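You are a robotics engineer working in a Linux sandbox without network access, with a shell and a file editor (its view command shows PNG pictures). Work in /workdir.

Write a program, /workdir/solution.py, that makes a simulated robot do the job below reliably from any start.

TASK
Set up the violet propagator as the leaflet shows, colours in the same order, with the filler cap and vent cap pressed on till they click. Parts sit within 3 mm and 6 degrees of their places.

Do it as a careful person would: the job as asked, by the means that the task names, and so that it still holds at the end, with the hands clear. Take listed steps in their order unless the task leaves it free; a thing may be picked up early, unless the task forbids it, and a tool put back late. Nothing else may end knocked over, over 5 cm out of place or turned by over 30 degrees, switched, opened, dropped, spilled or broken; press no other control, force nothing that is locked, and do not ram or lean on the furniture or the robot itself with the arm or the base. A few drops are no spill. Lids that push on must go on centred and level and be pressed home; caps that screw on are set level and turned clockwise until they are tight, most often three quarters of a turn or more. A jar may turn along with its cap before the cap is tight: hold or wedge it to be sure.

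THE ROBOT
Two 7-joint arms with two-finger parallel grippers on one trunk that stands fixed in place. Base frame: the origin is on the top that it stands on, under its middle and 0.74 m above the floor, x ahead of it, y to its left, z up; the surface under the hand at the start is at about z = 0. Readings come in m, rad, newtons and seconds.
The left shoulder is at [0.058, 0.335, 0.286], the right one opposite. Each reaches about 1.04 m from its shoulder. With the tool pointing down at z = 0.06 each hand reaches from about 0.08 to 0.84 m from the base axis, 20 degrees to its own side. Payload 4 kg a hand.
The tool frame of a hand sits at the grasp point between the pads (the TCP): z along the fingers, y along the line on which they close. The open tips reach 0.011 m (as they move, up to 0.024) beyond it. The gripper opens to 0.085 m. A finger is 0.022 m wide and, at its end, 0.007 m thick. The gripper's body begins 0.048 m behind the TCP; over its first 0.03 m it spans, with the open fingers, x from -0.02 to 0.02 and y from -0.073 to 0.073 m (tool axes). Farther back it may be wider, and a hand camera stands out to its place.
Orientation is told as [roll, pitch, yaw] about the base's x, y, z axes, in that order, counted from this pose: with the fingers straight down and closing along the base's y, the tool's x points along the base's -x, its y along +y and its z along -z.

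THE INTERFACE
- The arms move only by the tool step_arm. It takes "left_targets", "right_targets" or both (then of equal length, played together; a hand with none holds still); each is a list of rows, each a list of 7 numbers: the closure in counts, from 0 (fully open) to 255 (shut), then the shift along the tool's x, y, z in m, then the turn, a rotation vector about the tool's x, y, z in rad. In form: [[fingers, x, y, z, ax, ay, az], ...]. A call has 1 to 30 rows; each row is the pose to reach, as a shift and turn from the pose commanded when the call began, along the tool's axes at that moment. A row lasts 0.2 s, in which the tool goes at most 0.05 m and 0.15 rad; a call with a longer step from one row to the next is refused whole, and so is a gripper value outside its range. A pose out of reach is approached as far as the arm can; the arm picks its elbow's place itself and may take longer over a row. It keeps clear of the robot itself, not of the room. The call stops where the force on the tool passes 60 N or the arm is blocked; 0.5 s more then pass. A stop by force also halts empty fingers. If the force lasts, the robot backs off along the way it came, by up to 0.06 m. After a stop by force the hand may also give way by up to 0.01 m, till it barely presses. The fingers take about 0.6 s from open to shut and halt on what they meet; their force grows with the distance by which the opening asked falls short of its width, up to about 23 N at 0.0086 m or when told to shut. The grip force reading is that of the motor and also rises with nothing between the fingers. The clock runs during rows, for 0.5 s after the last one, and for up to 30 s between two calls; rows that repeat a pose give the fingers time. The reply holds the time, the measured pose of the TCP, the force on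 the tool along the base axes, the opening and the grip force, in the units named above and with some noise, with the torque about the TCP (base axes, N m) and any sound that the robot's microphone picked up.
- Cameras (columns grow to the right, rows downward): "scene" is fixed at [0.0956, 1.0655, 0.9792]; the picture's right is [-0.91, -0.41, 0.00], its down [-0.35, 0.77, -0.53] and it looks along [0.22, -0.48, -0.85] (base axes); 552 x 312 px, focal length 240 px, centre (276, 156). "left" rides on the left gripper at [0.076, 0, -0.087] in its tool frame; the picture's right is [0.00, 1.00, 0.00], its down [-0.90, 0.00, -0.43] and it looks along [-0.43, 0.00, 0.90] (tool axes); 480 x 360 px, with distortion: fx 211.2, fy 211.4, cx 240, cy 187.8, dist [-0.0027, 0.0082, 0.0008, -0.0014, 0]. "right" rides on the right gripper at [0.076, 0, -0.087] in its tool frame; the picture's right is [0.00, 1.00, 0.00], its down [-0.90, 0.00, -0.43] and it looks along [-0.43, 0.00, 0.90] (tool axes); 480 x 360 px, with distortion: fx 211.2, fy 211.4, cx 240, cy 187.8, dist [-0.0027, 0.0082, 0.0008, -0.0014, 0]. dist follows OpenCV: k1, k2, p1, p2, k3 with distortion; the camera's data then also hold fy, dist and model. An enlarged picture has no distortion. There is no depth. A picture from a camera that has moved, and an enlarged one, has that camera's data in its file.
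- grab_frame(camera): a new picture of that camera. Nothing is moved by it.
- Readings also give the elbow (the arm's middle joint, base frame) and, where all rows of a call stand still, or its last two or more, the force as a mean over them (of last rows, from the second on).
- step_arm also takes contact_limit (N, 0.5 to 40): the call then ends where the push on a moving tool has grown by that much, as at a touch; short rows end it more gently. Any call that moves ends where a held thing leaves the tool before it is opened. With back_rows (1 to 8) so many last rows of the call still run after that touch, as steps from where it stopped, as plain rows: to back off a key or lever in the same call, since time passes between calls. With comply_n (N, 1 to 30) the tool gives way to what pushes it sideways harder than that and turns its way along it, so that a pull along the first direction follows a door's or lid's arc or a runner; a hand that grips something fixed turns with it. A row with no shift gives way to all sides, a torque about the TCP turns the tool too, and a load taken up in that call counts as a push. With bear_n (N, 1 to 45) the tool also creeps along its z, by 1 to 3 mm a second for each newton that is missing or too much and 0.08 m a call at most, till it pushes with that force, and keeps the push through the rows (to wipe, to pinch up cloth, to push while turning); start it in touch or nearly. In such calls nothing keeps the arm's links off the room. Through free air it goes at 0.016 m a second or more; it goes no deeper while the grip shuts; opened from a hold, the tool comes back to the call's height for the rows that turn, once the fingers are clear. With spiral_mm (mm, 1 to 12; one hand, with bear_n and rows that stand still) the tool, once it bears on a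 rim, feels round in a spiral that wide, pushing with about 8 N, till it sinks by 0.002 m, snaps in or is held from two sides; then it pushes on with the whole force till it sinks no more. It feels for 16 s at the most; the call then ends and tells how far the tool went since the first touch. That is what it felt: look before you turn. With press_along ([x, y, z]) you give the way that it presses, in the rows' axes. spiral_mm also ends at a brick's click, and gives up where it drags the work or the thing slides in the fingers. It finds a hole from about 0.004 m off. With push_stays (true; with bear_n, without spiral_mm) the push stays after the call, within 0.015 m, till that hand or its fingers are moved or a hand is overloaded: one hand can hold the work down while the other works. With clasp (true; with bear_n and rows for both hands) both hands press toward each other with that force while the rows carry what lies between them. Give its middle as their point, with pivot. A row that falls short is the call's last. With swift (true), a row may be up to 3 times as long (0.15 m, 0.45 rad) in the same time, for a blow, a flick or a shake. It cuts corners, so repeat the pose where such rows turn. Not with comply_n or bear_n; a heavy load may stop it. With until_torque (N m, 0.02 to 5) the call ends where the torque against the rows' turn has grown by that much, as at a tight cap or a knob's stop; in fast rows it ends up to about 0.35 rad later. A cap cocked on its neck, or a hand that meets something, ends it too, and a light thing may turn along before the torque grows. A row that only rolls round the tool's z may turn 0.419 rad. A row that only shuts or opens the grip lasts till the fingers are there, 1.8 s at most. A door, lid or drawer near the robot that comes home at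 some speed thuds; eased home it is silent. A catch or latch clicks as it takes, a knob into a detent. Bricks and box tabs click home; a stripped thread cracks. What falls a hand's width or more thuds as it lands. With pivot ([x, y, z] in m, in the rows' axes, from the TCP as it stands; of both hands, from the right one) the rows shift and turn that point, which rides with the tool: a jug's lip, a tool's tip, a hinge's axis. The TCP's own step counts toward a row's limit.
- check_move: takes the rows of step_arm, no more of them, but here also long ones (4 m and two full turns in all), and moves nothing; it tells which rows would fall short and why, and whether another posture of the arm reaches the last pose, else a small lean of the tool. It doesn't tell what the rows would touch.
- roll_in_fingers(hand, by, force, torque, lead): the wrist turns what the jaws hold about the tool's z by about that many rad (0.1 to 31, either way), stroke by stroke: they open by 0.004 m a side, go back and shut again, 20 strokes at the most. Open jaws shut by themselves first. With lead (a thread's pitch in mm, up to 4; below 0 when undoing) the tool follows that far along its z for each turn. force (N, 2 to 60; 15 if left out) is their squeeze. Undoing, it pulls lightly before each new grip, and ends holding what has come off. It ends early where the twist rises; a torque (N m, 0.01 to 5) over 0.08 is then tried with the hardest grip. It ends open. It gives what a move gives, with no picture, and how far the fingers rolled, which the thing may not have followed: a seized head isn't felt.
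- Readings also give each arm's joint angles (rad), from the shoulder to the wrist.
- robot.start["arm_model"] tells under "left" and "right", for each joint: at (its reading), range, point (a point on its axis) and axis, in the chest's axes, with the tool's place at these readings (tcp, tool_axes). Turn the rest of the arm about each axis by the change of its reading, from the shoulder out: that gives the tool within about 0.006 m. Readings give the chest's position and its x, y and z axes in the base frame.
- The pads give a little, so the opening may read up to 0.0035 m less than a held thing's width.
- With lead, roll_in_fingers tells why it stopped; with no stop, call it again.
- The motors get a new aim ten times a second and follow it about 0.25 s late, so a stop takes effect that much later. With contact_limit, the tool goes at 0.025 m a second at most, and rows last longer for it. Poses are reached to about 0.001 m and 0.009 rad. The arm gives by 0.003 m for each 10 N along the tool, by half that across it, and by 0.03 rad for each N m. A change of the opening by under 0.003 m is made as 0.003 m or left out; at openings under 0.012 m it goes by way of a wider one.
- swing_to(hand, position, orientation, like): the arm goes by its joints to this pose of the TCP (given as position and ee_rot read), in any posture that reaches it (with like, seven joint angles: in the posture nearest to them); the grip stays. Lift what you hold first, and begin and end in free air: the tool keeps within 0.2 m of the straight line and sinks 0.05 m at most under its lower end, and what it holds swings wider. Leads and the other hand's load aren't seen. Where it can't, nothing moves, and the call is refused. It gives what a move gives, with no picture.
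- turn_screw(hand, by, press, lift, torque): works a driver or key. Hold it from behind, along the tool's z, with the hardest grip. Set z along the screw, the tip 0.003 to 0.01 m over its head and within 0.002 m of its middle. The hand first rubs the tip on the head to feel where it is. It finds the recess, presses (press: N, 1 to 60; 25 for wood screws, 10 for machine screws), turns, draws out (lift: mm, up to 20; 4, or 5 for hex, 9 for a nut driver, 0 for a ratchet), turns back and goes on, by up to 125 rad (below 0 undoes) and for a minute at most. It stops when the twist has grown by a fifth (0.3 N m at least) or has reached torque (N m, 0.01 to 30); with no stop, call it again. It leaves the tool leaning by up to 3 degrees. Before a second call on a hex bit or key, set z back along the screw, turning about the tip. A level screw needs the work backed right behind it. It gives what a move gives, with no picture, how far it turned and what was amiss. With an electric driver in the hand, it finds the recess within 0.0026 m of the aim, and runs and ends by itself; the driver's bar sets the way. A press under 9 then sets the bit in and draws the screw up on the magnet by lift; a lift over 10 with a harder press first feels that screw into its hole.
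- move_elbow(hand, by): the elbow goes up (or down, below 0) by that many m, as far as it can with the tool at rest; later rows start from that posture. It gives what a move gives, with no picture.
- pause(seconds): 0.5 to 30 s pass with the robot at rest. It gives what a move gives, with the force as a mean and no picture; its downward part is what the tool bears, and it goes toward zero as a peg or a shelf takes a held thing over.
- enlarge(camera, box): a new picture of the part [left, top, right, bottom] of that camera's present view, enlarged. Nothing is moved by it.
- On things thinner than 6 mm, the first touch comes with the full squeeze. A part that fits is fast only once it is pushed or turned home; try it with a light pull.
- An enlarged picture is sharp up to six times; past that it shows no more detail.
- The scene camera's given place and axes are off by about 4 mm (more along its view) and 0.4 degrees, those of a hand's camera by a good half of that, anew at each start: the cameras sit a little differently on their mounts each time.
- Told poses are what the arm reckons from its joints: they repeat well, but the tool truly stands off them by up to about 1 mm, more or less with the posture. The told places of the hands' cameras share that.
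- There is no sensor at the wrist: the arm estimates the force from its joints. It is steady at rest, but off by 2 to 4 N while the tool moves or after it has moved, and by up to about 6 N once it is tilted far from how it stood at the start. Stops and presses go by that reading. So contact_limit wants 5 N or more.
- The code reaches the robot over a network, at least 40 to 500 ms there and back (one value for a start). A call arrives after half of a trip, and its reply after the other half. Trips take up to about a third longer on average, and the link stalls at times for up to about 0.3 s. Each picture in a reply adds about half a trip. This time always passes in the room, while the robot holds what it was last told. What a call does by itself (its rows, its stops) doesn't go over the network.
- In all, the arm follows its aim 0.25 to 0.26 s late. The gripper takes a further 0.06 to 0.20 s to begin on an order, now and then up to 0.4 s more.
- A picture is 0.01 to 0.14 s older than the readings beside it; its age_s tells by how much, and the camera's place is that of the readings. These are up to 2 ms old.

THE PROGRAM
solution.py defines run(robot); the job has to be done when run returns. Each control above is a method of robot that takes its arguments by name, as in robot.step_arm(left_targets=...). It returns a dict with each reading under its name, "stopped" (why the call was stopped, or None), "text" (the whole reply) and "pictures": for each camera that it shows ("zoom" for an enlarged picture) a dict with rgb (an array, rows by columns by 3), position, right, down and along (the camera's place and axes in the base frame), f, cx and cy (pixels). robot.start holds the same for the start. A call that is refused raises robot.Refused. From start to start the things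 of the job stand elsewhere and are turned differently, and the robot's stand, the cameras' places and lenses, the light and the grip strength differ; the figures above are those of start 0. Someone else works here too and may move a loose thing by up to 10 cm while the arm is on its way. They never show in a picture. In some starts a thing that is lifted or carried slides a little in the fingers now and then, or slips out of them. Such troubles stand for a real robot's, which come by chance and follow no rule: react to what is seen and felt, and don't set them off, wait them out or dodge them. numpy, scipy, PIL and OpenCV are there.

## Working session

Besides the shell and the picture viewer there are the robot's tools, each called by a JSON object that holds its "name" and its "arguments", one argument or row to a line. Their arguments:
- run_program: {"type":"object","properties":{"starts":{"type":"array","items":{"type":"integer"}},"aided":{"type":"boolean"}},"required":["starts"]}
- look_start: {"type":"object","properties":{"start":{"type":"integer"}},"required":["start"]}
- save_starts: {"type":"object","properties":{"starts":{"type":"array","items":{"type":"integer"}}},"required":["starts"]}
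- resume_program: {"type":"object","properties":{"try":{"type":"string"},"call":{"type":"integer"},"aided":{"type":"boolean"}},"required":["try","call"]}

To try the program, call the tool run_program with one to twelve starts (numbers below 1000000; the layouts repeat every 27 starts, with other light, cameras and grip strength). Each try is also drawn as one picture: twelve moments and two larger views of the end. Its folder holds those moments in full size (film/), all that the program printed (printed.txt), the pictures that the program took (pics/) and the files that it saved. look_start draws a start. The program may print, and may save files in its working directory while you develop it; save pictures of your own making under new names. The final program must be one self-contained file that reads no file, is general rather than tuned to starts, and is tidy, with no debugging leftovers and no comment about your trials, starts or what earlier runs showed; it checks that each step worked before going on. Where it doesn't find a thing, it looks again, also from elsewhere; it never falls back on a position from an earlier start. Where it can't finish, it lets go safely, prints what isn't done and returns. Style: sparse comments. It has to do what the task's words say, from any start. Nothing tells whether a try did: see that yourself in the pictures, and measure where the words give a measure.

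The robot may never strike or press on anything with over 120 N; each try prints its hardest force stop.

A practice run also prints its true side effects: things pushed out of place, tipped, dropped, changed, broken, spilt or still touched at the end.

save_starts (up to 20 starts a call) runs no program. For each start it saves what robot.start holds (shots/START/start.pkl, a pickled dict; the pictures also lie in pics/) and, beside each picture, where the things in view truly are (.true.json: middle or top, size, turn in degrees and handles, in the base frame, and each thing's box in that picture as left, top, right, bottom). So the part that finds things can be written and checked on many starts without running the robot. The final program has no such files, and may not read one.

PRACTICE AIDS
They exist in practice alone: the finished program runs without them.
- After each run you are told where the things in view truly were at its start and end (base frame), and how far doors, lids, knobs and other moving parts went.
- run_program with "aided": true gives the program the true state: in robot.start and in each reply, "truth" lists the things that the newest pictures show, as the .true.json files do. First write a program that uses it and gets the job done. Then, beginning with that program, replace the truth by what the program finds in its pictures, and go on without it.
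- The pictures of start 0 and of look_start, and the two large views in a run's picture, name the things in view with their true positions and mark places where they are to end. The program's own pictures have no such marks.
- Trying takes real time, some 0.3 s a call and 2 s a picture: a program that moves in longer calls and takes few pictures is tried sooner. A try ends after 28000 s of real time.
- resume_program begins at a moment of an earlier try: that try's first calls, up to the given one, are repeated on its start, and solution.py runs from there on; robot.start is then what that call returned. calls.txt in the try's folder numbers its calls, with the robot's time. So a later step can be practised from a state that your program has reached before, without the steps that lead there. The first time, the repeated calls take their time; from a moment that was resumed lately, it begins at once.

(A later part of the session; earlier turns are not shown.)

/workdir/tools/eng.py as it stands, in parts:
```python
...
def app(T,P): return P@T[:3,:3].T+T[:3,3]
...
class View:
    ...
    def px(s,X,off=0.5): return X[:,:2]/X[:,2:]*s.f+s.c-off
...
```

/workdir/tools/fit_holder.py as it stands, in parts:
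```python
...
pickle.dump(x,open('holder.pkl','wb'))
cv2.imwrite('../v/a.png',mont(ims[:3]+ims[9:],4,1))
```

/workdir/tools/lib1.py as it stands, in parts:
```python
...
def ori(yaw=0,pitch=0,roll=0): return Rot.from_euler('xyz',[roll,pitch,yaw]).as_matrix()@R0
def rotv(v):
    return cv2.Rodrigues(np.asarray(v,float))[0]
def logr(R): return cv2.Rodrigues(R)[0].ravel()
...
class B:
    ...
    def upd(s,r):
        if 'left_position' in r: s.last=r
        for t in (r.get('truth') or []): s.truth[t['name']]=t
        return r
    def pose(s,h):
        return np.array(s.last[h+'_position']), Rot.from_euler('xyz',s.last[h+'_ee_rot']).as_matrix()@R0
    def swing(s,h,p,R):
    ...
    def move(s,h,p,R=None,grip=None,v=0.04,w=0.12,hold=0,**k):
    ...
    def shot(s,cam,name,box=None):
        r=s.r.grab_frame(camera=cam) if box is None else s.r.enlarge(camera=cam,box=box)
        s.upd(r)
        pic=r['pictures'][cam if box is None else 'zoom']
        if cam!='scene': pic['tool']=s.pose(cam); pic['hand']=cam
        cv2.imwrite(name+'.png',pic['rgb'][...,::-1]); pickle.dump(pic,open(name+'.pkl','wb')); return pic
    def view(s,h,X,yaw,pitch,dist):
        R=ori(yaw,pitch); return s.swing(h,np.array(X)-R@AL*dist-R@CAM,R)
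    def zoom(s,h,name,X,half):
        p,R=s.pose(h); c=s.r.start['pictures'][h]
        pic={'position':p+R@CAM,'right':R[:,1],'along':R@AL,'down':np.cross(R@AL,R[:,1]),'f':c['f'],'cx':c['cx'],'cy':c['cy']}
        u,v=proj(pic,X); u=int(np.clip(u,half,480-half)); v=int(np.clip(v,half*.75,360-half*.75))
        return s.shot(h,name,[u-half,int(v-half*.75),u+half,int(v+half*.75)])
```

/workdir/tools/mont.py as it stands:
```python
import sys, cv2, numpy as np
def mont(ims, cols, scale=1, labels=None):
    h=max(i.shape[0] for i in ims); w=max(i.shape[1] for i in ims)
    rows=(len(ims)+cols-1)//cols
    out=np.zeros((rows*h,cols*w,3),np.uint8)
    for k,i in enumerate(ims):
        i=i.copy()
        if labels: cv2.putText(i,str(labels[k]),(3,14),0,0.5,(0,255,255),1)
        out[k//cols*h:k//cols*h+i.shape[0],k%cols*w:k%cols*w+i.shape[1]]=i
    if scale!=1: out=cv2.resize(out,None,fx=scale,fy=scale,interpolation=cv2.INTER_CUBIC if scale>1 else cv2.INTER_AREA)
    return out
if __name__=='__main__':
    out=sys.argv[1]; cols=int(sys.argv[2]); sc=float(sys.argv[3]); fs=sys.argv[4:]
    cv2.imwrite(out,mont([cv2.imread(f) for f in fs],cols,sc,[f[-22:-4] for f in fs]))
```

View /workdir/v/a.png

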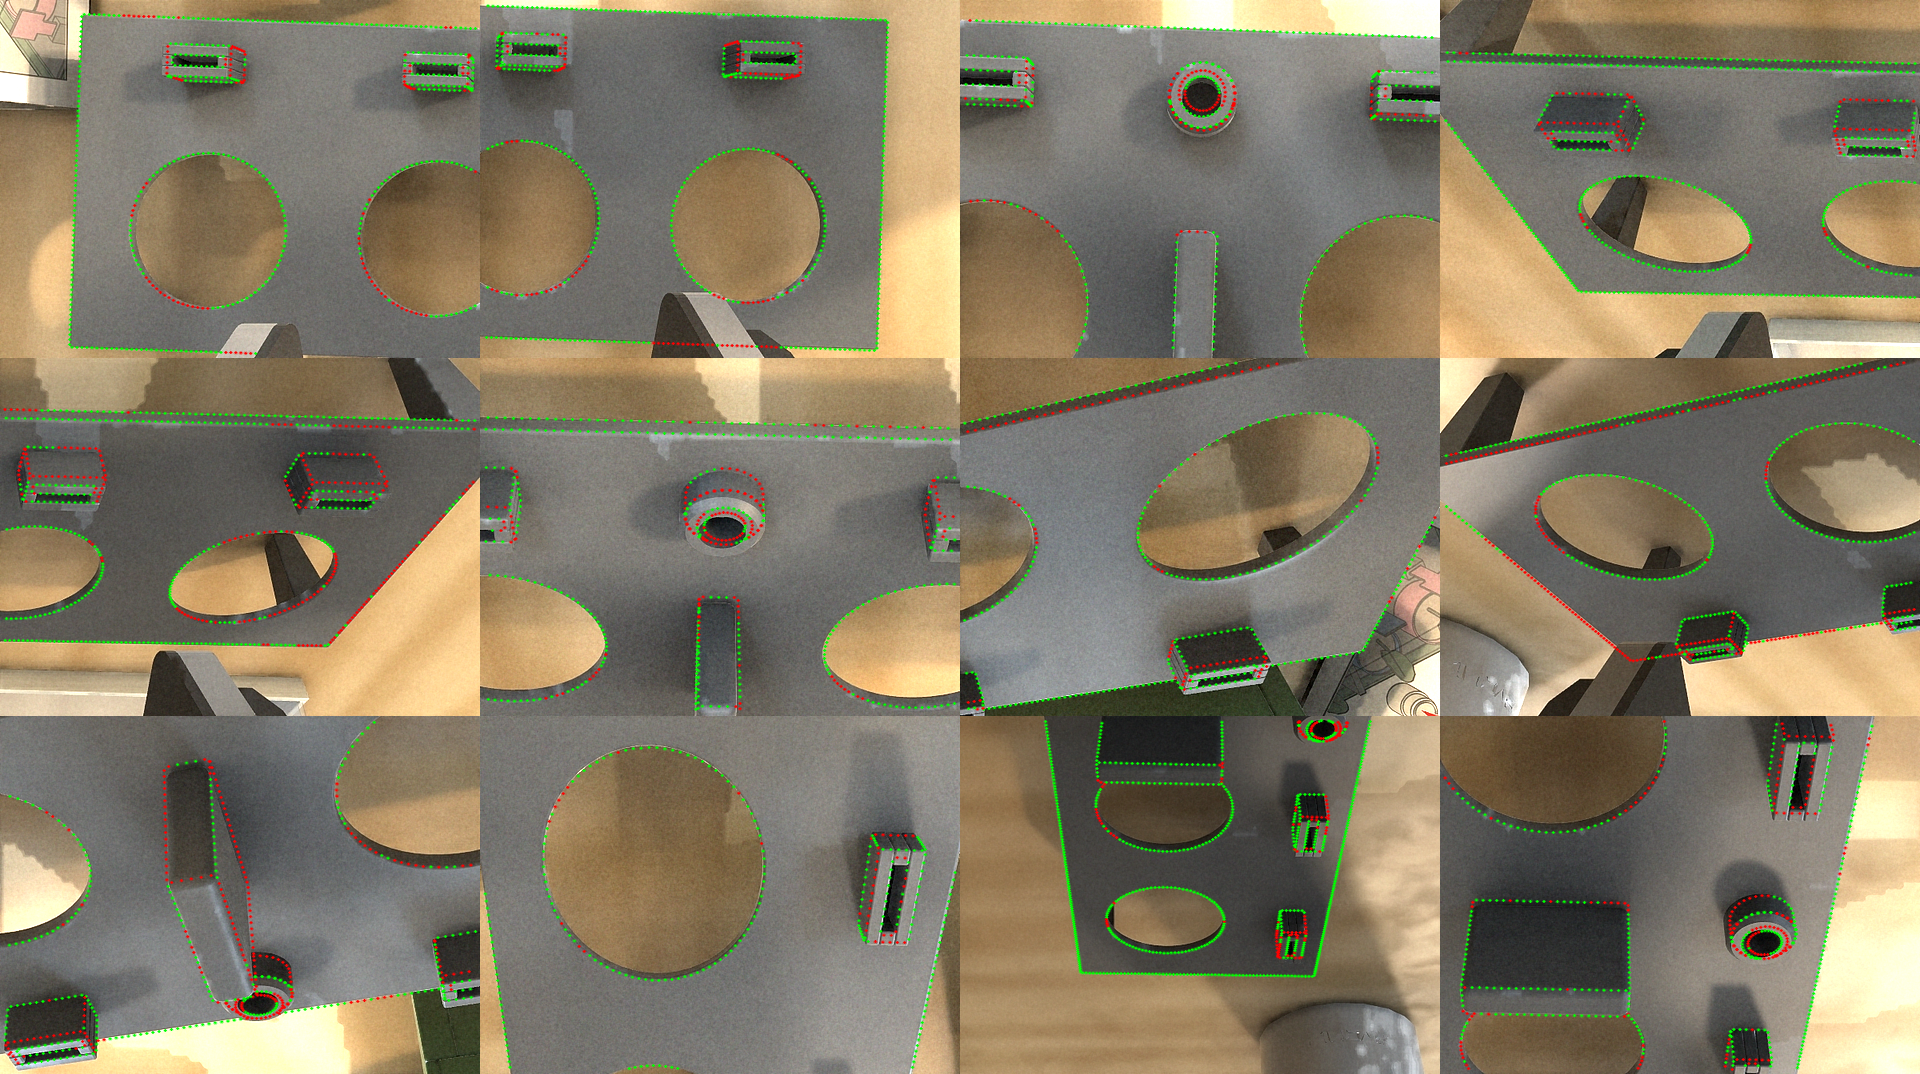

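```bash
cd /workdir; python3 - <<'E'
import pickle,glob,numpy as np
for f in sorted(glob.glob('runs/007_start15/[dsg]?.pkl'))+sorted(glob.glob('runs/007_start15/[pf]?.pkl')):
    p=pickle.load(open(f,'rb')); t,R=p['tool']
    print(f[-8:],p['hand'],(R.T@(p['position']-t)*1e3).round(2),(R.T@p['along']).round(4),(R.T@p['right']).round(4))
E
cat tools/lib1.py > solution.py; cat >> solution.py <<'E'
def run(robot):
    b=B(robot)
    T=b.truth; C=lambda n:np.array(T[n]['centre'])
    h='left'; H=C('pot holder')*[1,1,0]; a=np.radians(T['pot holder']['yaw']); Rz=rotv([0,0,a])
    S=H+Rz@[-0.048,-0.036,0.05]; N=H+Rz@[0,-0.036,0.05]
    for k,(yaw,pitch,d) in enumerate(((np.pi/2,0.445,0.16),(np.pi/2,-0.2,0.16),(np.pi,-0.2,0.17),(np.pi,0.445,0.16),(np.pi,0.445,0.36),(-np.pi/2,0.445,0.16))):
        b.view(h,(S+N)/2,yaw,pitch,d)
        b.zoom(h,f'h{k}_s',S,40); b.zoom(h,f'h{k}_n',N,40); b.shot(h,f'h{k}_w',[0,0,480,360])
    b.swing(h,[0.35,0.3,0.3],ori(np.pi))
    W=C('water trough')+[0,0,0.024]
    for k,(o,yaw,pitch,d) in enumerate((([-0.05,0.155,0],np.pi,0.445,0.18),([-0.05,0.155,0],np.pi,-0.1,0.18),([-0.05,0.155,0],np.pi/2,-0.2,0.18),([-0.05,-0.155,0],np.pi,0.445,0.18),([-0.05,-0.155,0],-np.pi/2,-0.2,0.18))):
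        b.view(h,W+o,yaw,pitch,d); b.zoom(h,f't{k}_c',W+o,40); b.shot(h,f't{k}_w',[0,0,480,360])
    b.swing(h,[0.35,0.25,0.25],ori(np.pi))
    G=np.array([0.35,0.25,0.25])
    b.swing('right',[0.3,-0.05,0.3],ori(2.0))
    b.view('right',G+[0,0,0.03],np.pi/2,-0.75,0.27)
    for g in (0,50,100,150,200,255):
        r=b.move(h,b.pose(h)[0],grip=g); print(g,r['left_gripper_width']); b.zoom('right',f'g{g}',G+[0,0,0.04],100); b.shot('left',f'own{g}',[80,150,400,360])
    b.move(h,b.pose(h)[0],grip=0)
    b.swing(h,[0.35,0.25,0.25],ori(np.pi/2)); b.zoom('right',f'gb',G+[0,0,0.04],100)
    b.swing(h,[0.35,0.25,0.25],ori(np.pi)); b.zoom('right',f'gw',G+[0,0,0.04],180)
    b.swing(h,[0.35,0.25,0.25],ori(np.pi*1.5)); b.zoom('right',f'gw2',G+[0,0,0.04],180)
    for g in (0,50,100,150,200,255):
        r=b.move(h,b.pose(h)[0],grip=g); b.zoom('right',f'f{g}',G+[0,0,0.04],100)
E
```

```text
5/d0.pkl left [ 76.52   0.35 -86.75] [-0.4314 -0.0018  0.9022] [-0.0019  1.      0.001 ]
5/d1.pkl left [ 75.08   0.7  -87.45] [-0.4292  0.      0.9032] [-4.e-04  1.e+00 -3.e-04]
5/d2.pkl left [ 75.06   0.81 -87.15] [-4.285e-01 -7.000e-04  9.035e-01] [-1.e-04  1.e+00  8.e-04]
5/d3.pkl left [ 75.7   -0.61 -87.76] [-4.320e-01  6.000e-04  9.018e-01] [-3.000e-04  9.999e-01 -8.000e-04]
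5/d4.pkl left [ 75.88   0.13 -87.96] [-4.307e-01 -3.000e-04  9.025e-01] [1.5e-03 1.0e+00 9.0e-04]
5/g0.pkl right [ 75.4   -0.18 -87.1 ] [-0.431  -0.0025  0.9023] [-5.0e-04  1.0e+00  2.6e-03]
5/s0.pkl right [ 75.74   0.4  -87.27] [-0.4306  0.001   0.9025] [-0.001   1.     -0.0015]
5/s1.pkl right [ 75.43  -0.37 -87.27] [-0.4315 -0.0015  0.9021] [-0.0013  1.      0.001 ]
5/s2.pkl right [ 75.31   0.17 -87.29] [-0.4316  0.0016  0.902 ] [-2.0e-04  1.0e+00 -1.9e-03]
5/s3.pkl right [ 75.64  -0.58 -87.12] [-4.307e-01 -4.000e-04  9.026e-01] [2.e-04 1.e+00 6.e-04]
5/s4.pkl right [ 75.53   0.17 -86.86] [-0.432  -0.003   0.9018] [-5.e-04  1.e+00  3.e-03]
5/f0.pkl right [ 7.595e+01 -5.000e-02 -8.683e+01] [-0.4309 -0.0029  0.9024] [-0.0015  1.      0.0025]
5/f1.pkl right [ 75.37  -0.2  -86.89] [-4.312e-01 -8.000e-04  9.022e-01] [3.0e-04 1.0e+00 1.2e-03]
5/p0.pkl right [ 75.44  -0.37 -86.82] [-0.4318 -0.0029  0.902 ] [-0.0013  1.      0.0026]
5/p1.pkl right [ 75.62  -0.53 -86.97] [-0.4311 -0.0016  0.9023] [-3.0e-04  1.0e+00  1.7e-03]
5/p2.pkl right [ 75.86  -0.   -86.96] [-0.4301 -0.0019  0.9028] [-4.0e-04  1.0e+00  1.9e-03]
```

{"name": "run_program", "arguments": {
  "starts": [15],
  "aided": true
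}}

```text
start 15: the program ran to its end; ended at 108 s after 78 calls; force stops 0; side effects: none; picture: runs/008_start15/film.png
truly, at the start (base frame, m): water trough middle [0.45, 0.154, 0.024], turned -91.0 degrees; pot holder middle [0.364, 0.405, 0.034], turned -2.0 degrees; pink pot middle [0.217, 0.01, 0.037], turned 165.0 degrees; pink plant label middle [0.445, -0.151, 0.03], turned -82.0 degrees; blue pot middle [0.358, -0.225, 0.037], turned 5.0 degrees; blue plant label middle [0.434, -0.072, 0.03], turned -82.0 degrees; yellow pot middle [0.325, 0.216, 0.037], turned -173.0 degrees; yellow plant label middle [0.451, -0.191, 0.03], turned -82.0 degrees; purple pot middle [0.531, -0.16, 0.037], turned 53.0 degrees; purple plant label middle [0.438, -0.112, 0.03], turned -82.0 degrees; clear dome middle [0.332, 0.601, 0.048], turned -3.0 degrees; filler cap middle [0.252, 0.174, 0.008], turned 13.0 degrees; vent cap middle [0.146, 0.217, 0.007], turned -169.0 degrees; label stand middle [0.442, -0.131, 0.011], turned -82.0 degrees; propagator leaflet middle [0.634, 0.164, 0.133], turned -90.0 degrees; hanger hook middle [0.395, -0.385, 0.071], turned -90.0 degrees
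truly, at the end (base frame, m): water trough middle [0.45, 0.154, 0.024], turned -91.0 degrees; pot holder middle [0.364, 0.405, 0.034], turned -2.0 degrees; pink pot middle [0.217, 0.01, 0.037], turned 165.0 degrees; pink plant label middle [0.445, -0.151, 0.03], turned -82.0 degrees; blue pot middle [0.358, -0.225, 0.037], turned 5.0 degrees; blue plant label middle [0.434, -0.072, 0.03], turned -82.0 degrees; yellow pot middle [0.325, 0.216, 0.037], turned -173.0 degrees; purple pot middle [0.531, -0.16, 0.037], turned 53.0 degrees; purple plant label middle [0.438, -0.112, 0.03], turned -82.0 degrees; clear dome middle [0.332, 0.601, 0.048], turned -3.0 degrees; filler cap middle [0.252, 0.174, 0.008], turned 13.0 degrees; vent cap middle [0.146, 0.217, 0.007], turned -169.0 degrees; propagator leaflet middle [0.634, 0.164, 0.133], turned -90.0 degrees; label stand middle [0.442, -0.131, 0.011], turned -82.0 degrees
swing dq 1.17 dt 3.8 q err [-0.01  0.   -0.01 -0.    0.    0.    0.  ] p err [-0.3  0.   0.1] r [-3. -2. -1.] None
swing dq 1.46 dt 5.3 q err [ 0.01  0.    0.   -0.   -0.01  0.    0.01] p err [ 0.1 -0.1  0.3] r [ 1.  2. -1.] None
swing dq 1.06 dt 4.1 q err [ 0.01 -0.    0.01  0.   -0.01 -0.    0.01] p err [-0.2  0.1 -0.3] r [-2. -3. -1.] None
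no posture [0.30773001 0.36985952 0.09870722]
swing dq 0.85 dt 3.6 q err [ 0.03  0.    0.02  0.    0.01 -0.   -0.02] p err [-0.4  0.4  0.2] r [-4. -0.  2.] None
swing dq 2.97 dt 9.6 q err [ 0.  0.  0.  0.  0. -0. -0.] p err [ 0.1  0.1 -0.7] r [ 2. -0. -2.] None
swing dq 2.45 dt 8.1 q err [-0.06  0.   -0.06 -0.    0.   -0.   -0.  ] p err [-0.1  0.2 -0.1] r [ 0. -2.  6.] None
no posture [0.36898682 0.309      0.11670086]
swing dq 0.45 dt 2.3 q err [-0.  0. -0. -0.  0. -0. -0.] p err [ 0.7  0.  -0.4] r [ 0. -1.  0.] None
swing dq 1.11 dt 4.1 q err [-0.04 -0.   -0.04  0.    0.02  0.   -0.02] p err [-0.1  0.5 -0.1] r [-1. -2. -4.] None
swing dq 2.85 dt 9.2 q err [ 0.03  0.    0.04 -0.   -0.02 -0.01  0.03] p err [ 0.  -0.1 -0.4] r [ 5. -2. -3.] None
swing dq 1.08 dt 4.1 q err [-0.    0.   -0.01 -0.    0.01 -0.   -0.01] p err [ 0.3 -0.4 -0.4] r [1. 0. 2.] None
swing dq 1.75 dt 6.1 q err [-0.05  0.   -0.06 -0.    0.01  0.   -0.01] p err [0.1 0.2 0.1] r [ 3. -0. -2.] None
swing dq 4.42 dt 13.4 q err [-0.02  0.   -0.02 -0.    0.    0.   -0.01] p err [-0.1  0.7 -0.4] r [-1.  2. -3.] None
swing dq 0.78 dt 3.0 q err [-0.03  0.   -0.04 -0.    0.02 -0.01 -0.02] p err [ 0.1  0.4 -0.1] r [-5. -1. -1.] None
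0 0.0851
50 0.0684
100 0.0524
150 0.0352
200 0.0184
255 0.0
swing dq 1.58 dt 5.3 q err [-0.12  0.   -0.13 -0.    0.01 -0.   -0.02] p err [-0.3 -0.1 -0.4] r [ 3. -2.  3.] None
swing dq 1.55 dt 5.3 q err [-0.06  0.   -0.07 -0.    0.01  0.   -0.01] p err [-0.2  0.  -0.2] r [ 2.  2. -2.] None
swing dq 1.57 dt 5.4 q err [-0.01 -0.   -0.    0.01  0.   -0.01  0.  ] p err [-0.5  0.1 -0.1] r [-2. -4. -3.] None
```

```bash
cd /workdir; R=$(ls -d runs/*_start15 | tail -1); echo $R; python3 tools/mont.py v/b.png 4 0.95 $R/h0_s.png $R/h1_s.png $R/h2_s.png $R/h1_n.png $R/t0_c.png $R/t1_c.png $R/gw.png $R/gw2.png $R/f0.png $R/f100.png $R/f255.png $R/own255.png
```

```text
runs/008_start15
```

View /workdir/v/b.png

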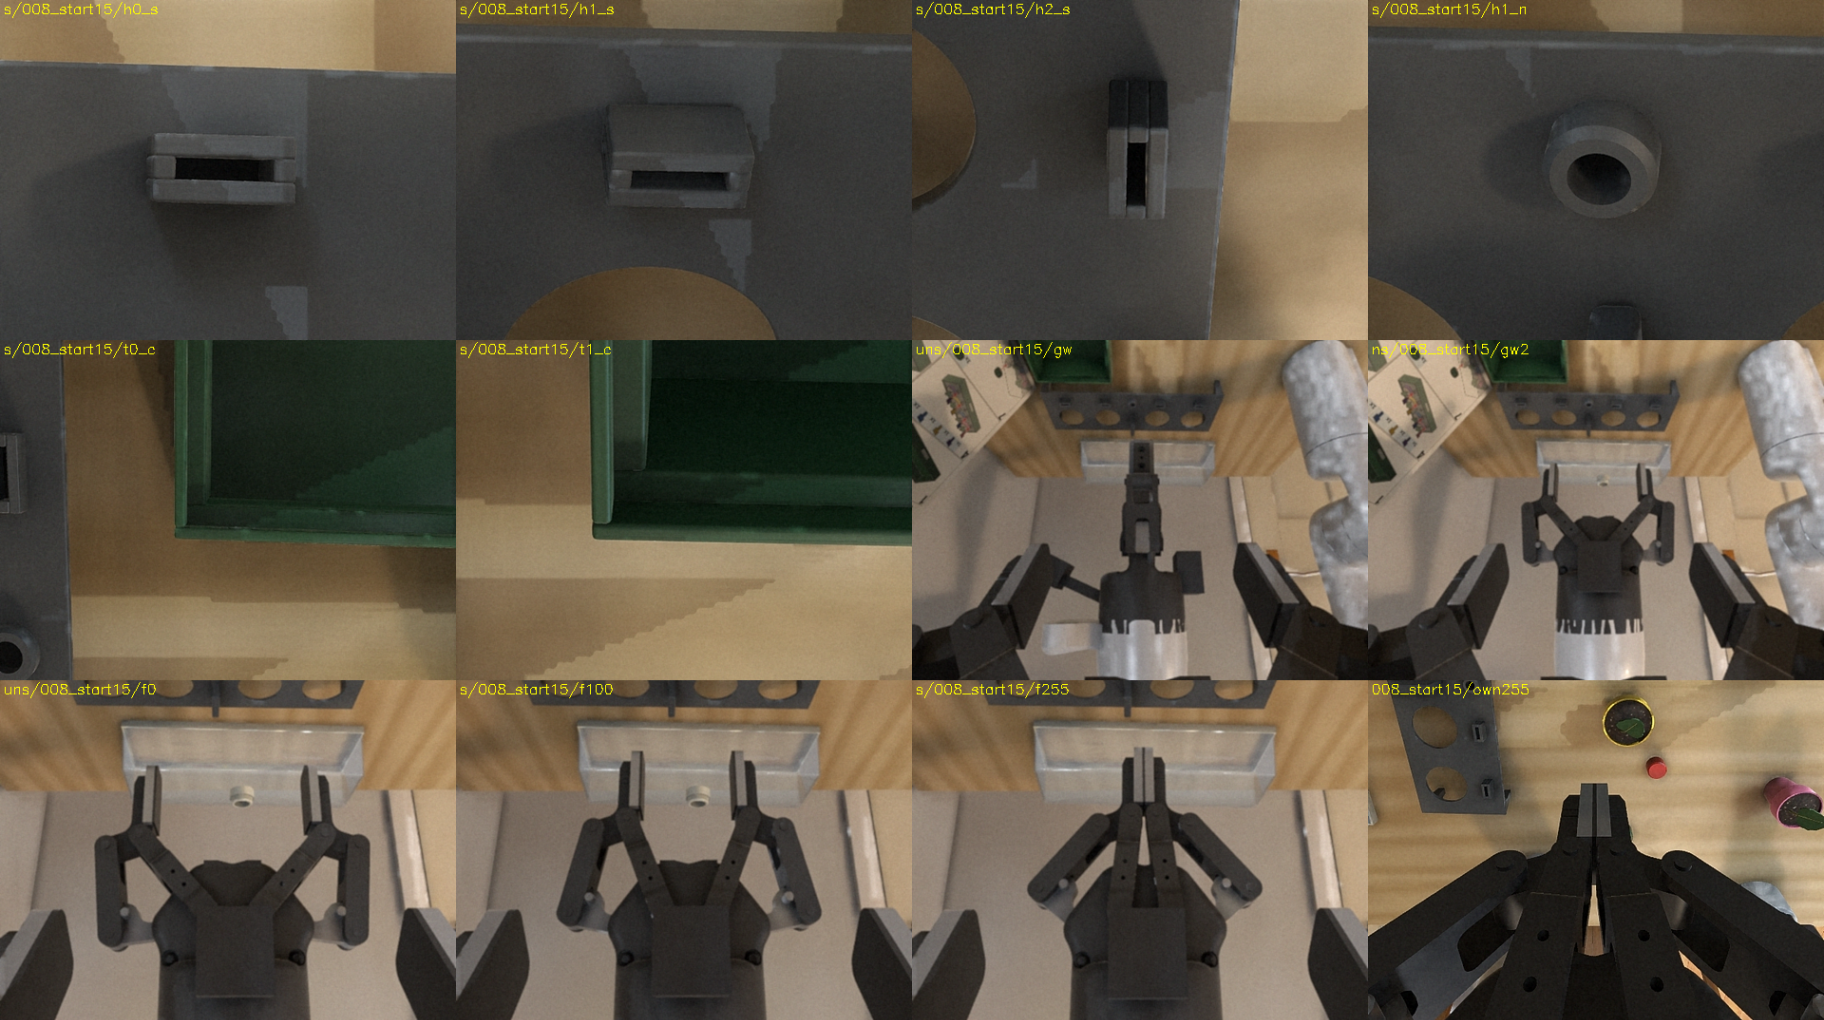

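```bash
cd /workdir/tools; python3 - <<'E'
from eng import *
from mont import mont
R='../runs/008_start15/'
for k in (0,1,2):
    for s in 'snw':
        p=pickle.load(open(R+f'h{k}_{s}.pkl','rb')); t,Q=p['tool']
        print(k,s,(Q.T@(p['position']-t)*1e3).round(2),(Q.T@p['along']).round(4),(Q.T@p['right']).round(4),p['f'],p['cx'],p['cy'])
def rectify(f,O,ex,ey,xr,yr,s=4):
    v=View(f); xs=np.arange(xr[0]*s,xr[1]*s)/s; ys=np.arange(yr[0]*s,yr[1]*s)/s
    X,Y=np.meshgrid(xs,ys); P=np.array(O)+(X[...,None]*ex+Y[...,None]*ey)/1e3
    uv=v.px(app(np.linalg.inv(v.T),P.reshape(-1,3))).reshape(*X.shape,2).astype(np.float32)
    im=cv2.remap((255*(v.rgb[...,::-1]/255)**.6).astype(np.uint8),uv[...,0],uv[...,1],cv2.INTER_CUBIC)
    g=im.copy()
    for x in range(xr[0],xr[1],10): cv2.line(g,((x-xr[0])*s,0),((x-xr[0])*s,2000),(0,255,0),1); cv2.putText(im,str(x),((x-xr[0])*s,10),0,.33,(0,0,255))
    for y in range(yr[0],yr[1],10): cv2.line(g,(0,(y-yr[0])*s),(2000,(y-yr[0])*s),(0,255,0),1); cv2.putText(im,str(y),(0,(y-yr[0])*s),0,.33,(0,0,255))
    return cv2.addWeighted(im,.75,g,.25,0)
ims=[rectify(R+f+'.pkl',[.35,.25-.011,.25],np.array([1,0,0]),np.array([0,0,-1]),(-80,80),(-110,30)) for f in ('f0','f50','f150','f255')]
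ims+=[rectify(R+'gw.pkl',[.35,.25,.25],np.array([1,0,0]),np.array([0,0,-1]),(-100,110),(-180,30),3)]
ims+=[rectify(R+'gb.pkl',[.35,.25,.25],np.array([1,0,0]),np.array([0,0,-1]),(-100,110),(-180,30),3)]
cv2.imwrite('../v/a.png',mont(ims,3))
E
```

```text
0 s [ 75.92  -0.83 -87.11] [-0.4319  0.0013  0.9019] [ 8.0e-04  1.0e+00 -1.1e-03] 1262.2 54.1 172.1
0 n [ 76.06  -0.93 -87.15] [-0.4321  0.0012  0.9018] [ 4.0e-04  1.0e+00 -1.2e-03] 1262.2 430.9 189.7
0 w [ 76.06  -0.93 -87.15] [-0.4322  0.0011  0.9018] [ 1.0e-04  1.0e+00 -1.2e-03] 210.9 238.9 187.1
1 s [ 76.05  -0.59 -87.55] [-4.311e-01  3.000e-04  9.023e-01] [-6.e-04  1.e+00 -6.e-04] 1262.2 54.1 178.1
1 n [ 76.05  -0.59 -87.55] [-4.310e-01  4.000e-04  9.023e-01] [-7.e-04  1.e+00 -8.e-04] 1262.2 430.9 189.7
1 w [ 76.05  -0.59 -87.55] [-4.310e-01  5.000e-04  9.023e-01] [-7.e-04  1.e+00 -9.e-04] 210.9 238.9 187.1
2 s [ 76.44   0.63 -87.55] [-0.4321 -0.0029  0.9018] [-8.0e-04  1.0e+00  2.9e-03] 1262.2 245.7 46.7
2 n [ 76.54   0.73 -87.57] [-0.4319 -0.003   0.9019] [-9.0e-04  1.0e+00  2.9e-03] 1260.4 233.6 339.2
2 w [ 76.52   0.73 -87.67] [-0.4318 -0.0031  0.902 ] [-0.001  1.     0.003] 210.9 238.9 187.1
```

View /workdir/v/a.png

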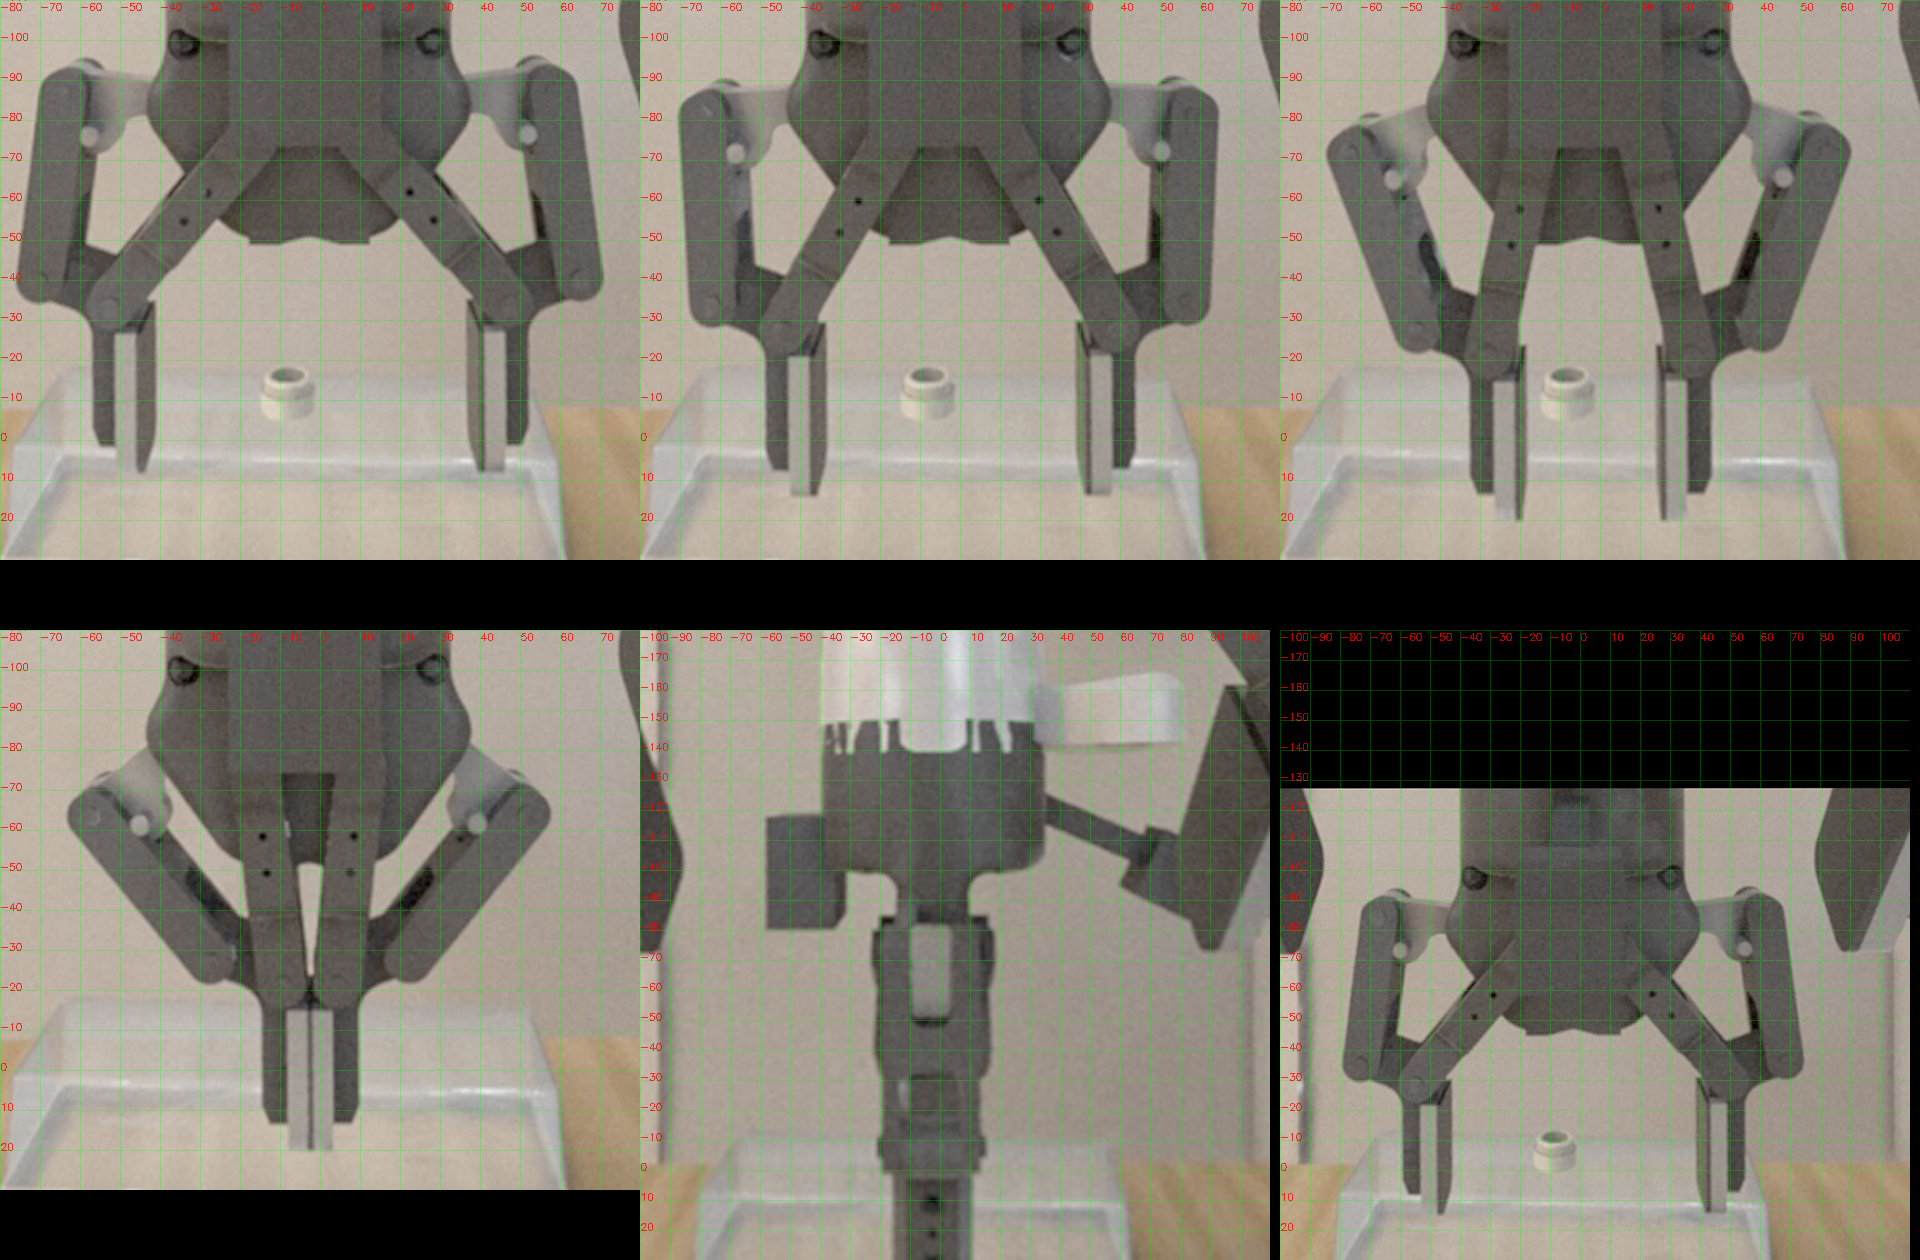

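```bash
cd /workdir
cat tools/lib1.py > solution.py; cat >> solution.py <<'E'
def run(robot):
    b=B(robot)
    T=b.truth; C=lambda n:np.array(T[n]['centre'])
    h='left'
    def mount(tag):
        p=b.shot(h,'x',[0,0,480,360]); t,Q=b.pose(h)
        print(tag,t,b.last[h+'_ee_rot'],(Q.T@(p['position']-t)*1e3).round(2),(Q.T@p['along']).round(4),(Q.T@p['right']).round(4))
    for P,yaw in (([0.35,0.3,0.25],np.pi),([0.35,0.2,0.2],np.pi/2)):
        b.swing(h,P,ori(yaw)); mount('swing')
        b.upd(robot.pause(seconds=0.5)); mount('pause')
        b.upd(robot.pause(seconds=2)); mount('pause')
    P=np.array([0.35,0.2,0.2]); R=ori(np.pi/2)
    for k in range(3):
        b.move(h,P,R); print('fix',((b.pose(h)[0]-P)*1e3).round(1),(logr(b.pose(h)[1]@R.T)*1e3).round(0))
    P=P+[0.03,-0.02,-0.03]
    for k in range(3):
        b.move(h,P,R); print('fix',((b.pose(h)[0]-P)*1e3).round(1),(logr(b.pose(h)[1]@R.T)*1e3).round(0))
        if k==0: mount('step'); b.upd(robot.pause(seconds=1)); mount('pause')
    for k in range(6):
        r=b.upd(robot.step_arm(left_targets=[[0,0,0.0003,0,0,0,0]])); print(r['left_position'],r['left_ee_rot'],r['left_wrist_force'])
    b.swing(h,[0.3,0.4,0.3],ori(np.pi))
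    h='right'; L=C('purple plant label'); a=np.radians(T['purple plant label']['yaw'])
    R=ori(a); b.swing(h,L+[0,0,0.1],R)
    b.move(h,L+[0,0,0.06],R,grip=200,hold=3)
    b.move(h,L+[0,0,0.032],R,v=0.01,contact_limit=6)
    b.shot(h,'l0',[200,180,280,240])
    r=b.move(h,b.pose(h)[0],grip=255); print(r['text'])
    b.shot(h,'l1',[200,180,280,240])
    r=b.move(h,L+[0,0,0.08],R,v=0.01); print(r['right_gripper_width'],r['right_wrist_force'])
    b.shot(h,'l2',[200,200,280,260])
    G=np.array([0.35,-0.05,0.2]); b.swing(h,G,ori(np.pi))
    b.shot(h,'l3',[200,200,280,260])
    b.swing('left',[0.3,0.25,0.3],ori(-np.pi/2))
    b.view('left',G-[0,0,0.04],-np.pi/2,-0.75,0.24); b.zoom('left','l4',G-[0,0,0.03],40)
    b.shot(h,'l5',[200,200,280,260])
E
```

```text
(no output)
```

{"name": "run_program", "arguments": {
  "starts": [15],
  "aided": true
}}

```text
start 15: the program ran to its end; ended at 63 s after 42 calls; force stops 0; side effects: vp label purple is still touched; picture: runs/009_start15/film.png
truly, at the start (base frame, m): water trough middle [0.45, 0.154, 0.024], turned -91.0 degrees; pot holder middle [0.364, 0.405, 0.034], turned -2.0 degrees; pink pot middle [0.217, 0.01, 0.037], turned 165.0 degrees; pink plant label middle [0.445, -0.151, 0.03], turned -82.0 degrees; blue pot middle [0.358, -0.225, 0.037], turned 5.0 degrees; blue plant label middle [0.434, -0.072, 0.03], turned -82.0 degrees; yellow pot middle [0.325, 0.216, 0.037], turned -173.0 degrees; yellow plant label middle [0.451, -0.191, 0.03], turned -82.0 degrees; purple pot middle [0.531, -0.16, 0.037], turned 53.0 degrees; purple plant label middle [0.438, -0.112, 0.03], turned -82.0 degrees; clear dome middle [0.332, 0.601, 0.048], turned -3.0 degrees; filler cap middle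 [0.252, 0.174, 0.008], turned 13.0 degrees; vent cap middle [0.146, 0.217, 0.007], turned -169.0 degrees; label stand middle [0.442, -0.131, 0.011], turned -82.0 degrees; propagator leaflet middle [0.634, 0.164, 0.133], turned -90.0 degrees; hanger hook middle [0.395, -0.385, 0.071], turned -90.0 degrees
truly, at the end (base frame, m): water trough middle [0.45, 0.154, 0.024], turned -91.0 degrees; pot holder middle [0.364, 0.405, 0.034], turned -2.0 degrees; pink pot middle [0.217, 0.01, 0.037], turned 165.0 degrees; pink plant label middle [0.445, -0.151, 0.03], turned -81.0 degrees; blue pot middle [0.358, -0.225, 0.037], turned 5.0 degrees; blue plant label middle [0.433, -0.072, 0.03], turned -81.0 degrees; yellow pot middle [0.325, 0.216, 0.037], turned -173.0 degrees; yellow plant label middle [0.451, -0.19, 0.03], turned -81.0 degrees; purple pot middle [0.531, -0.16, 0.037], turned 53.0 degrees; purple plant label middle [0.351, -0.05, 0.167], turned 180.0 degrees; clear dome middle [0.332, 0.601, 0.048], turned -3.0 degrees; filler cap middle [0.252, 0.174, 0.008], turned 13.0 degrees; vent cap middle [0.146, 0.217, 0.007], turned -169.0 degrees; label stand middle [0.441, -0.131, 0.011], turned -81.0 degrees; propagator leaflet middle [0.634, 0.164, 0.133], turned -90.0 degrees; hanger hook middle [0.395, -0.385, 0.071], turned -90.0 degrees
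 [0.3498 0.2001 0.2   ] [0.0, 0.002, 1.571] [ 76.17  -1.18 -87.25] [-4.329e-01  8.000e-04  9.014e-01] [-2.0e-04  1.0e+00 -1.1e-03]
pause [0.3498 0.2001 0.1999] [0.0, 0.0, 1.571] [ 76.    -1.18 -87.4 ] [-0.4311  0.001   0.9023] [-2.0e-04  1.0e+00 -1.2e-03]
fix [-0.2  0.1 -0.1] [0. 0. 0.]
fix [-0.2  0.1 -0.1] [0. 0. 0.]
fix [ 0.7 -0.8  0. ] [-2. -0.  0.]
fix [-0.1  0.5 -0.4] [2. 4. 0.]
step [0.3799 0.1805 0.1696] [0.004, -0.002, 1.571] [ 75.62  -0.53 -87.85] [-0.4306 -0.0011  0.9025] [-2.0e-04  1.0e+00  1.1e-03]
pause [0.3794 0.1807 0.1702] [0.0, 0.0, 1.571] [ 75.7   -1.08 -87.6 ] [-0.4312  0.001   0.9022] [ 1.e-04  1.e+00 -1.e-03]
fix [ 0.2 -0.   0. ] [0. 0. 0.]
fix [ 0.2 -0.   0. ] [0. 0. 0.]
[0.3802, 0.18, 0.17] [0.0, 0.0, 1.571] [-0.8, -1.3, 0.8]
[0.3802, 0.18, 0.17] [0.0, 0.0, 1.571] [-0.8, -1.4, 0.9]
[0.3795, 0.1793, 0.1699] [0.0, 0.0, 1.571] [-0.4, -1.3, 0.9]
[0.3796, 0.1794, 0.17] [0.0, 0.0, 1.571] [-0.4, -1.3, 0.9]
[0.3789, 0.1803, 0.1701] [0.0, 0.0, 1.571] [-0.1, -1.8, 1.1]
[0.3788, 0.1803, 0.1701] [0.0, 0.0, 1.571] [-0.2, -1.8, 1.0]
swing dq 0.83 dt 3.2 q err [ 0.04 -0.    0.04  0.    0.01 -0.   -0.01] p err [-0.1  0.7  0.2] r [ 1. -2.  4.] None
swing dq 1.23 dt 4.3 q err [-0.   -0.   -0.01  0.    0.   -0.   -0.  ] p err [-0.7 -0.4  0. ] r [0. 0. 0.] None
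t: 44.0
left_position: [0.3001, 0.4007, 0.3002]
left_ee_rot: [-0.001, 0.0, -3.14]
left_wrist_force: [0.9, -1.7, -0.4]
left_mean force: [0.87, -1.64, -0.42]
left_wrist_torque: [0.27, 0.11, 0.13]
left_gripper_width: 0.0851
left_grip_force: 0.0
left_joint angles: [-0.243, -0.12, 0.04, 1.995, 0.007, 1.267, 0.279]
left_elbow: [0.0099, 0.3232, 0.7039]
right_position: [0.438, -0.1121, 0.0626]
right_ee_rot: [0.0, 0.0, -1.429]
right_wrist_force: [1.4, 0.0, 1.5]
right_mean force: [1.65, 0.0, 1.51]
right_wrist_torque: [-0.39, 0.41, 0.04]
right_gripper_width: 0.0021
right_grip_force: 22.6
right_joint angles: [0.525, 0.634, 0.007, 1.871, -0.007, 0.637, 1.199]
right_elbow: [0.2783, -0.2099, 0.625]
right joints allow a turn about the tool's z of: [5.236, -2.967]
chest position: [0.0001, 0.0001, 0.2858]
chest axes: [[1.0, 0.0, 0.0], [0.0, 1.0, 0.0], [0.0, 0.0, 1.0]]
0.0021 [2.7, 0.4, -0.3]
swing dq 1.96 dt 6.5 q err [-0.  0. -0. -0.  0. -0. -0.] p err [ 0.3  0.3 -0.2] r [0. 0. 0.] None
swing dq 2.17 dt 7.1 q err [-0.09  0.   -0.08 -0.   -0.01  0.    0.02] p err [ 0.3 -0.4  0.1] r [ 0.  0. -3.] None
swing dq 1.04 dt 3.8 q err [-0.   -0.    0.   -0.   -0.    0.    0.01] p err [ 0.3  0.2 -0. ] r [-1. -2. -3.] None
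```

```bash
cd /workdir; R=$(ls -d runs/*_start15 | tail -1); head -22 $R/printed.txt; python3 tools/mont.py v/b.png 3 1.2 $R/l?.png
```

```text
swing dq 2.71 dt 8.7 q err [-0.19  0.01 -0.2  -0.01  0.01  0.   -0.01] p err [ 0.6 -0.3  0.2] r [ 4. -0. -4.] None
swing [0.3506 0.2997 0.2502] [-0.004, 0.0, 3.138] [ 75.9   -0.62 -87.  ] [-4.312e-01  8.000e-04  9.022e-01] [0.0051 1.     0.0017]
pause [0.35   0.3006 0.25  ] [-0.004, 0.0, -3.138] [ 76.4    0.62 -87.5 ] [-0.4305 -0.0017  0.9026] [-8.0e-04  1.0e+00  1.5e-03]
pause [0.35   0.3006 0.2499] [-0.004, 0.0, -3.138] [ 76.4    0.62 -87.6 ] [-0.4305 -0.0017  0.9026] [-8.0e-04  1.0e+00  1.5e-03]
swing dq 1.27 dt 4.5 q err [-0.03  0.   -0.03 -0.    0.01  0.   -0.01] p err [ 0.  -0.1 -0.2] r [0. 0. 0.] None
swing [0.35   0.1999 0.1998] [0.0, 0.0, 1.571] [ 75.8   -0.98 -87.3 ] [-0.4313  0.0013  0.9022] [-5.0e-04  1.0e+00 -1.8e-03]
pause [0.3498 0.2001 0.2   ] [0.0, 0.002, 1.571] [ 76.17  -1.18 -87.25] [-4.329e-01  8.000e-04  9.014e-01] [-2.0e-04  1.0e+00 -1.1e-03]
pause [0.3498 0.2001 0.1999] [0.0, 0.0, 1.571] [ 76.    -1.18 -87.4 ] [-0.4311  0.001   0.9023] [-2.0e-04  1.0e+00 -1.2e-03]
fix [-0.2  0.1 -0.1] [0. 0. 0.]
fix [-0.2  0.1 -0.1] [0. 0. 0.]
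fix [ 0.7 -0.8  0. ] [-2. -0.  0.]
fix [-0.1  0.5 -0.4] [2. 4. 0.]
step [0.3799 0.1805 0.1696] [0.004, -0.002, 1.571] [ 75.62  -0.53 -87.85] [-0.4306 -0.0011  0.9025] [-2.0e-04  1.0e+00  1.1e-03]
pause [0.3794 0.1807 0.1702] [0.0, 0.0, 1.571] [ 75.7   -1.08 -87.6 ] [-0.4312  0.001   0.9022] [ 1.e-04  1.e+00 -1.e-03]
fix [ 0.2 -0.   0. ] [0. 0. 0.]
fix [ 0.2 -0.   0. ] [0. 0. 0.]
[0.3802, 0.18, 0.17] [0.0, 0.0, 1.571] [-0.8, -1.3, 0.8]
[0.3802, 0.18, 0.17] [0.0, 0.0, 1.571] [-0.8, -1.4, 0.9]
[0.3795, 0.1793, 0.1699] [0.0, 0.0, 1.571] [-0.4, -1.3, 0.9]
[0.3796, 0.1794, 0.17] [0.0, 0.0, 1.571] [-0.4, -1.3, 0.9]
[0.3789, 0.1803, 0.1701] [0.0, 0.0, 1.571] [-0.1, -1.8, 1.1]
[0.3788, 0.1803, 0.1701] [0.0, 0.0, 1.571] [-0.2, -1.8, 1.0]
```

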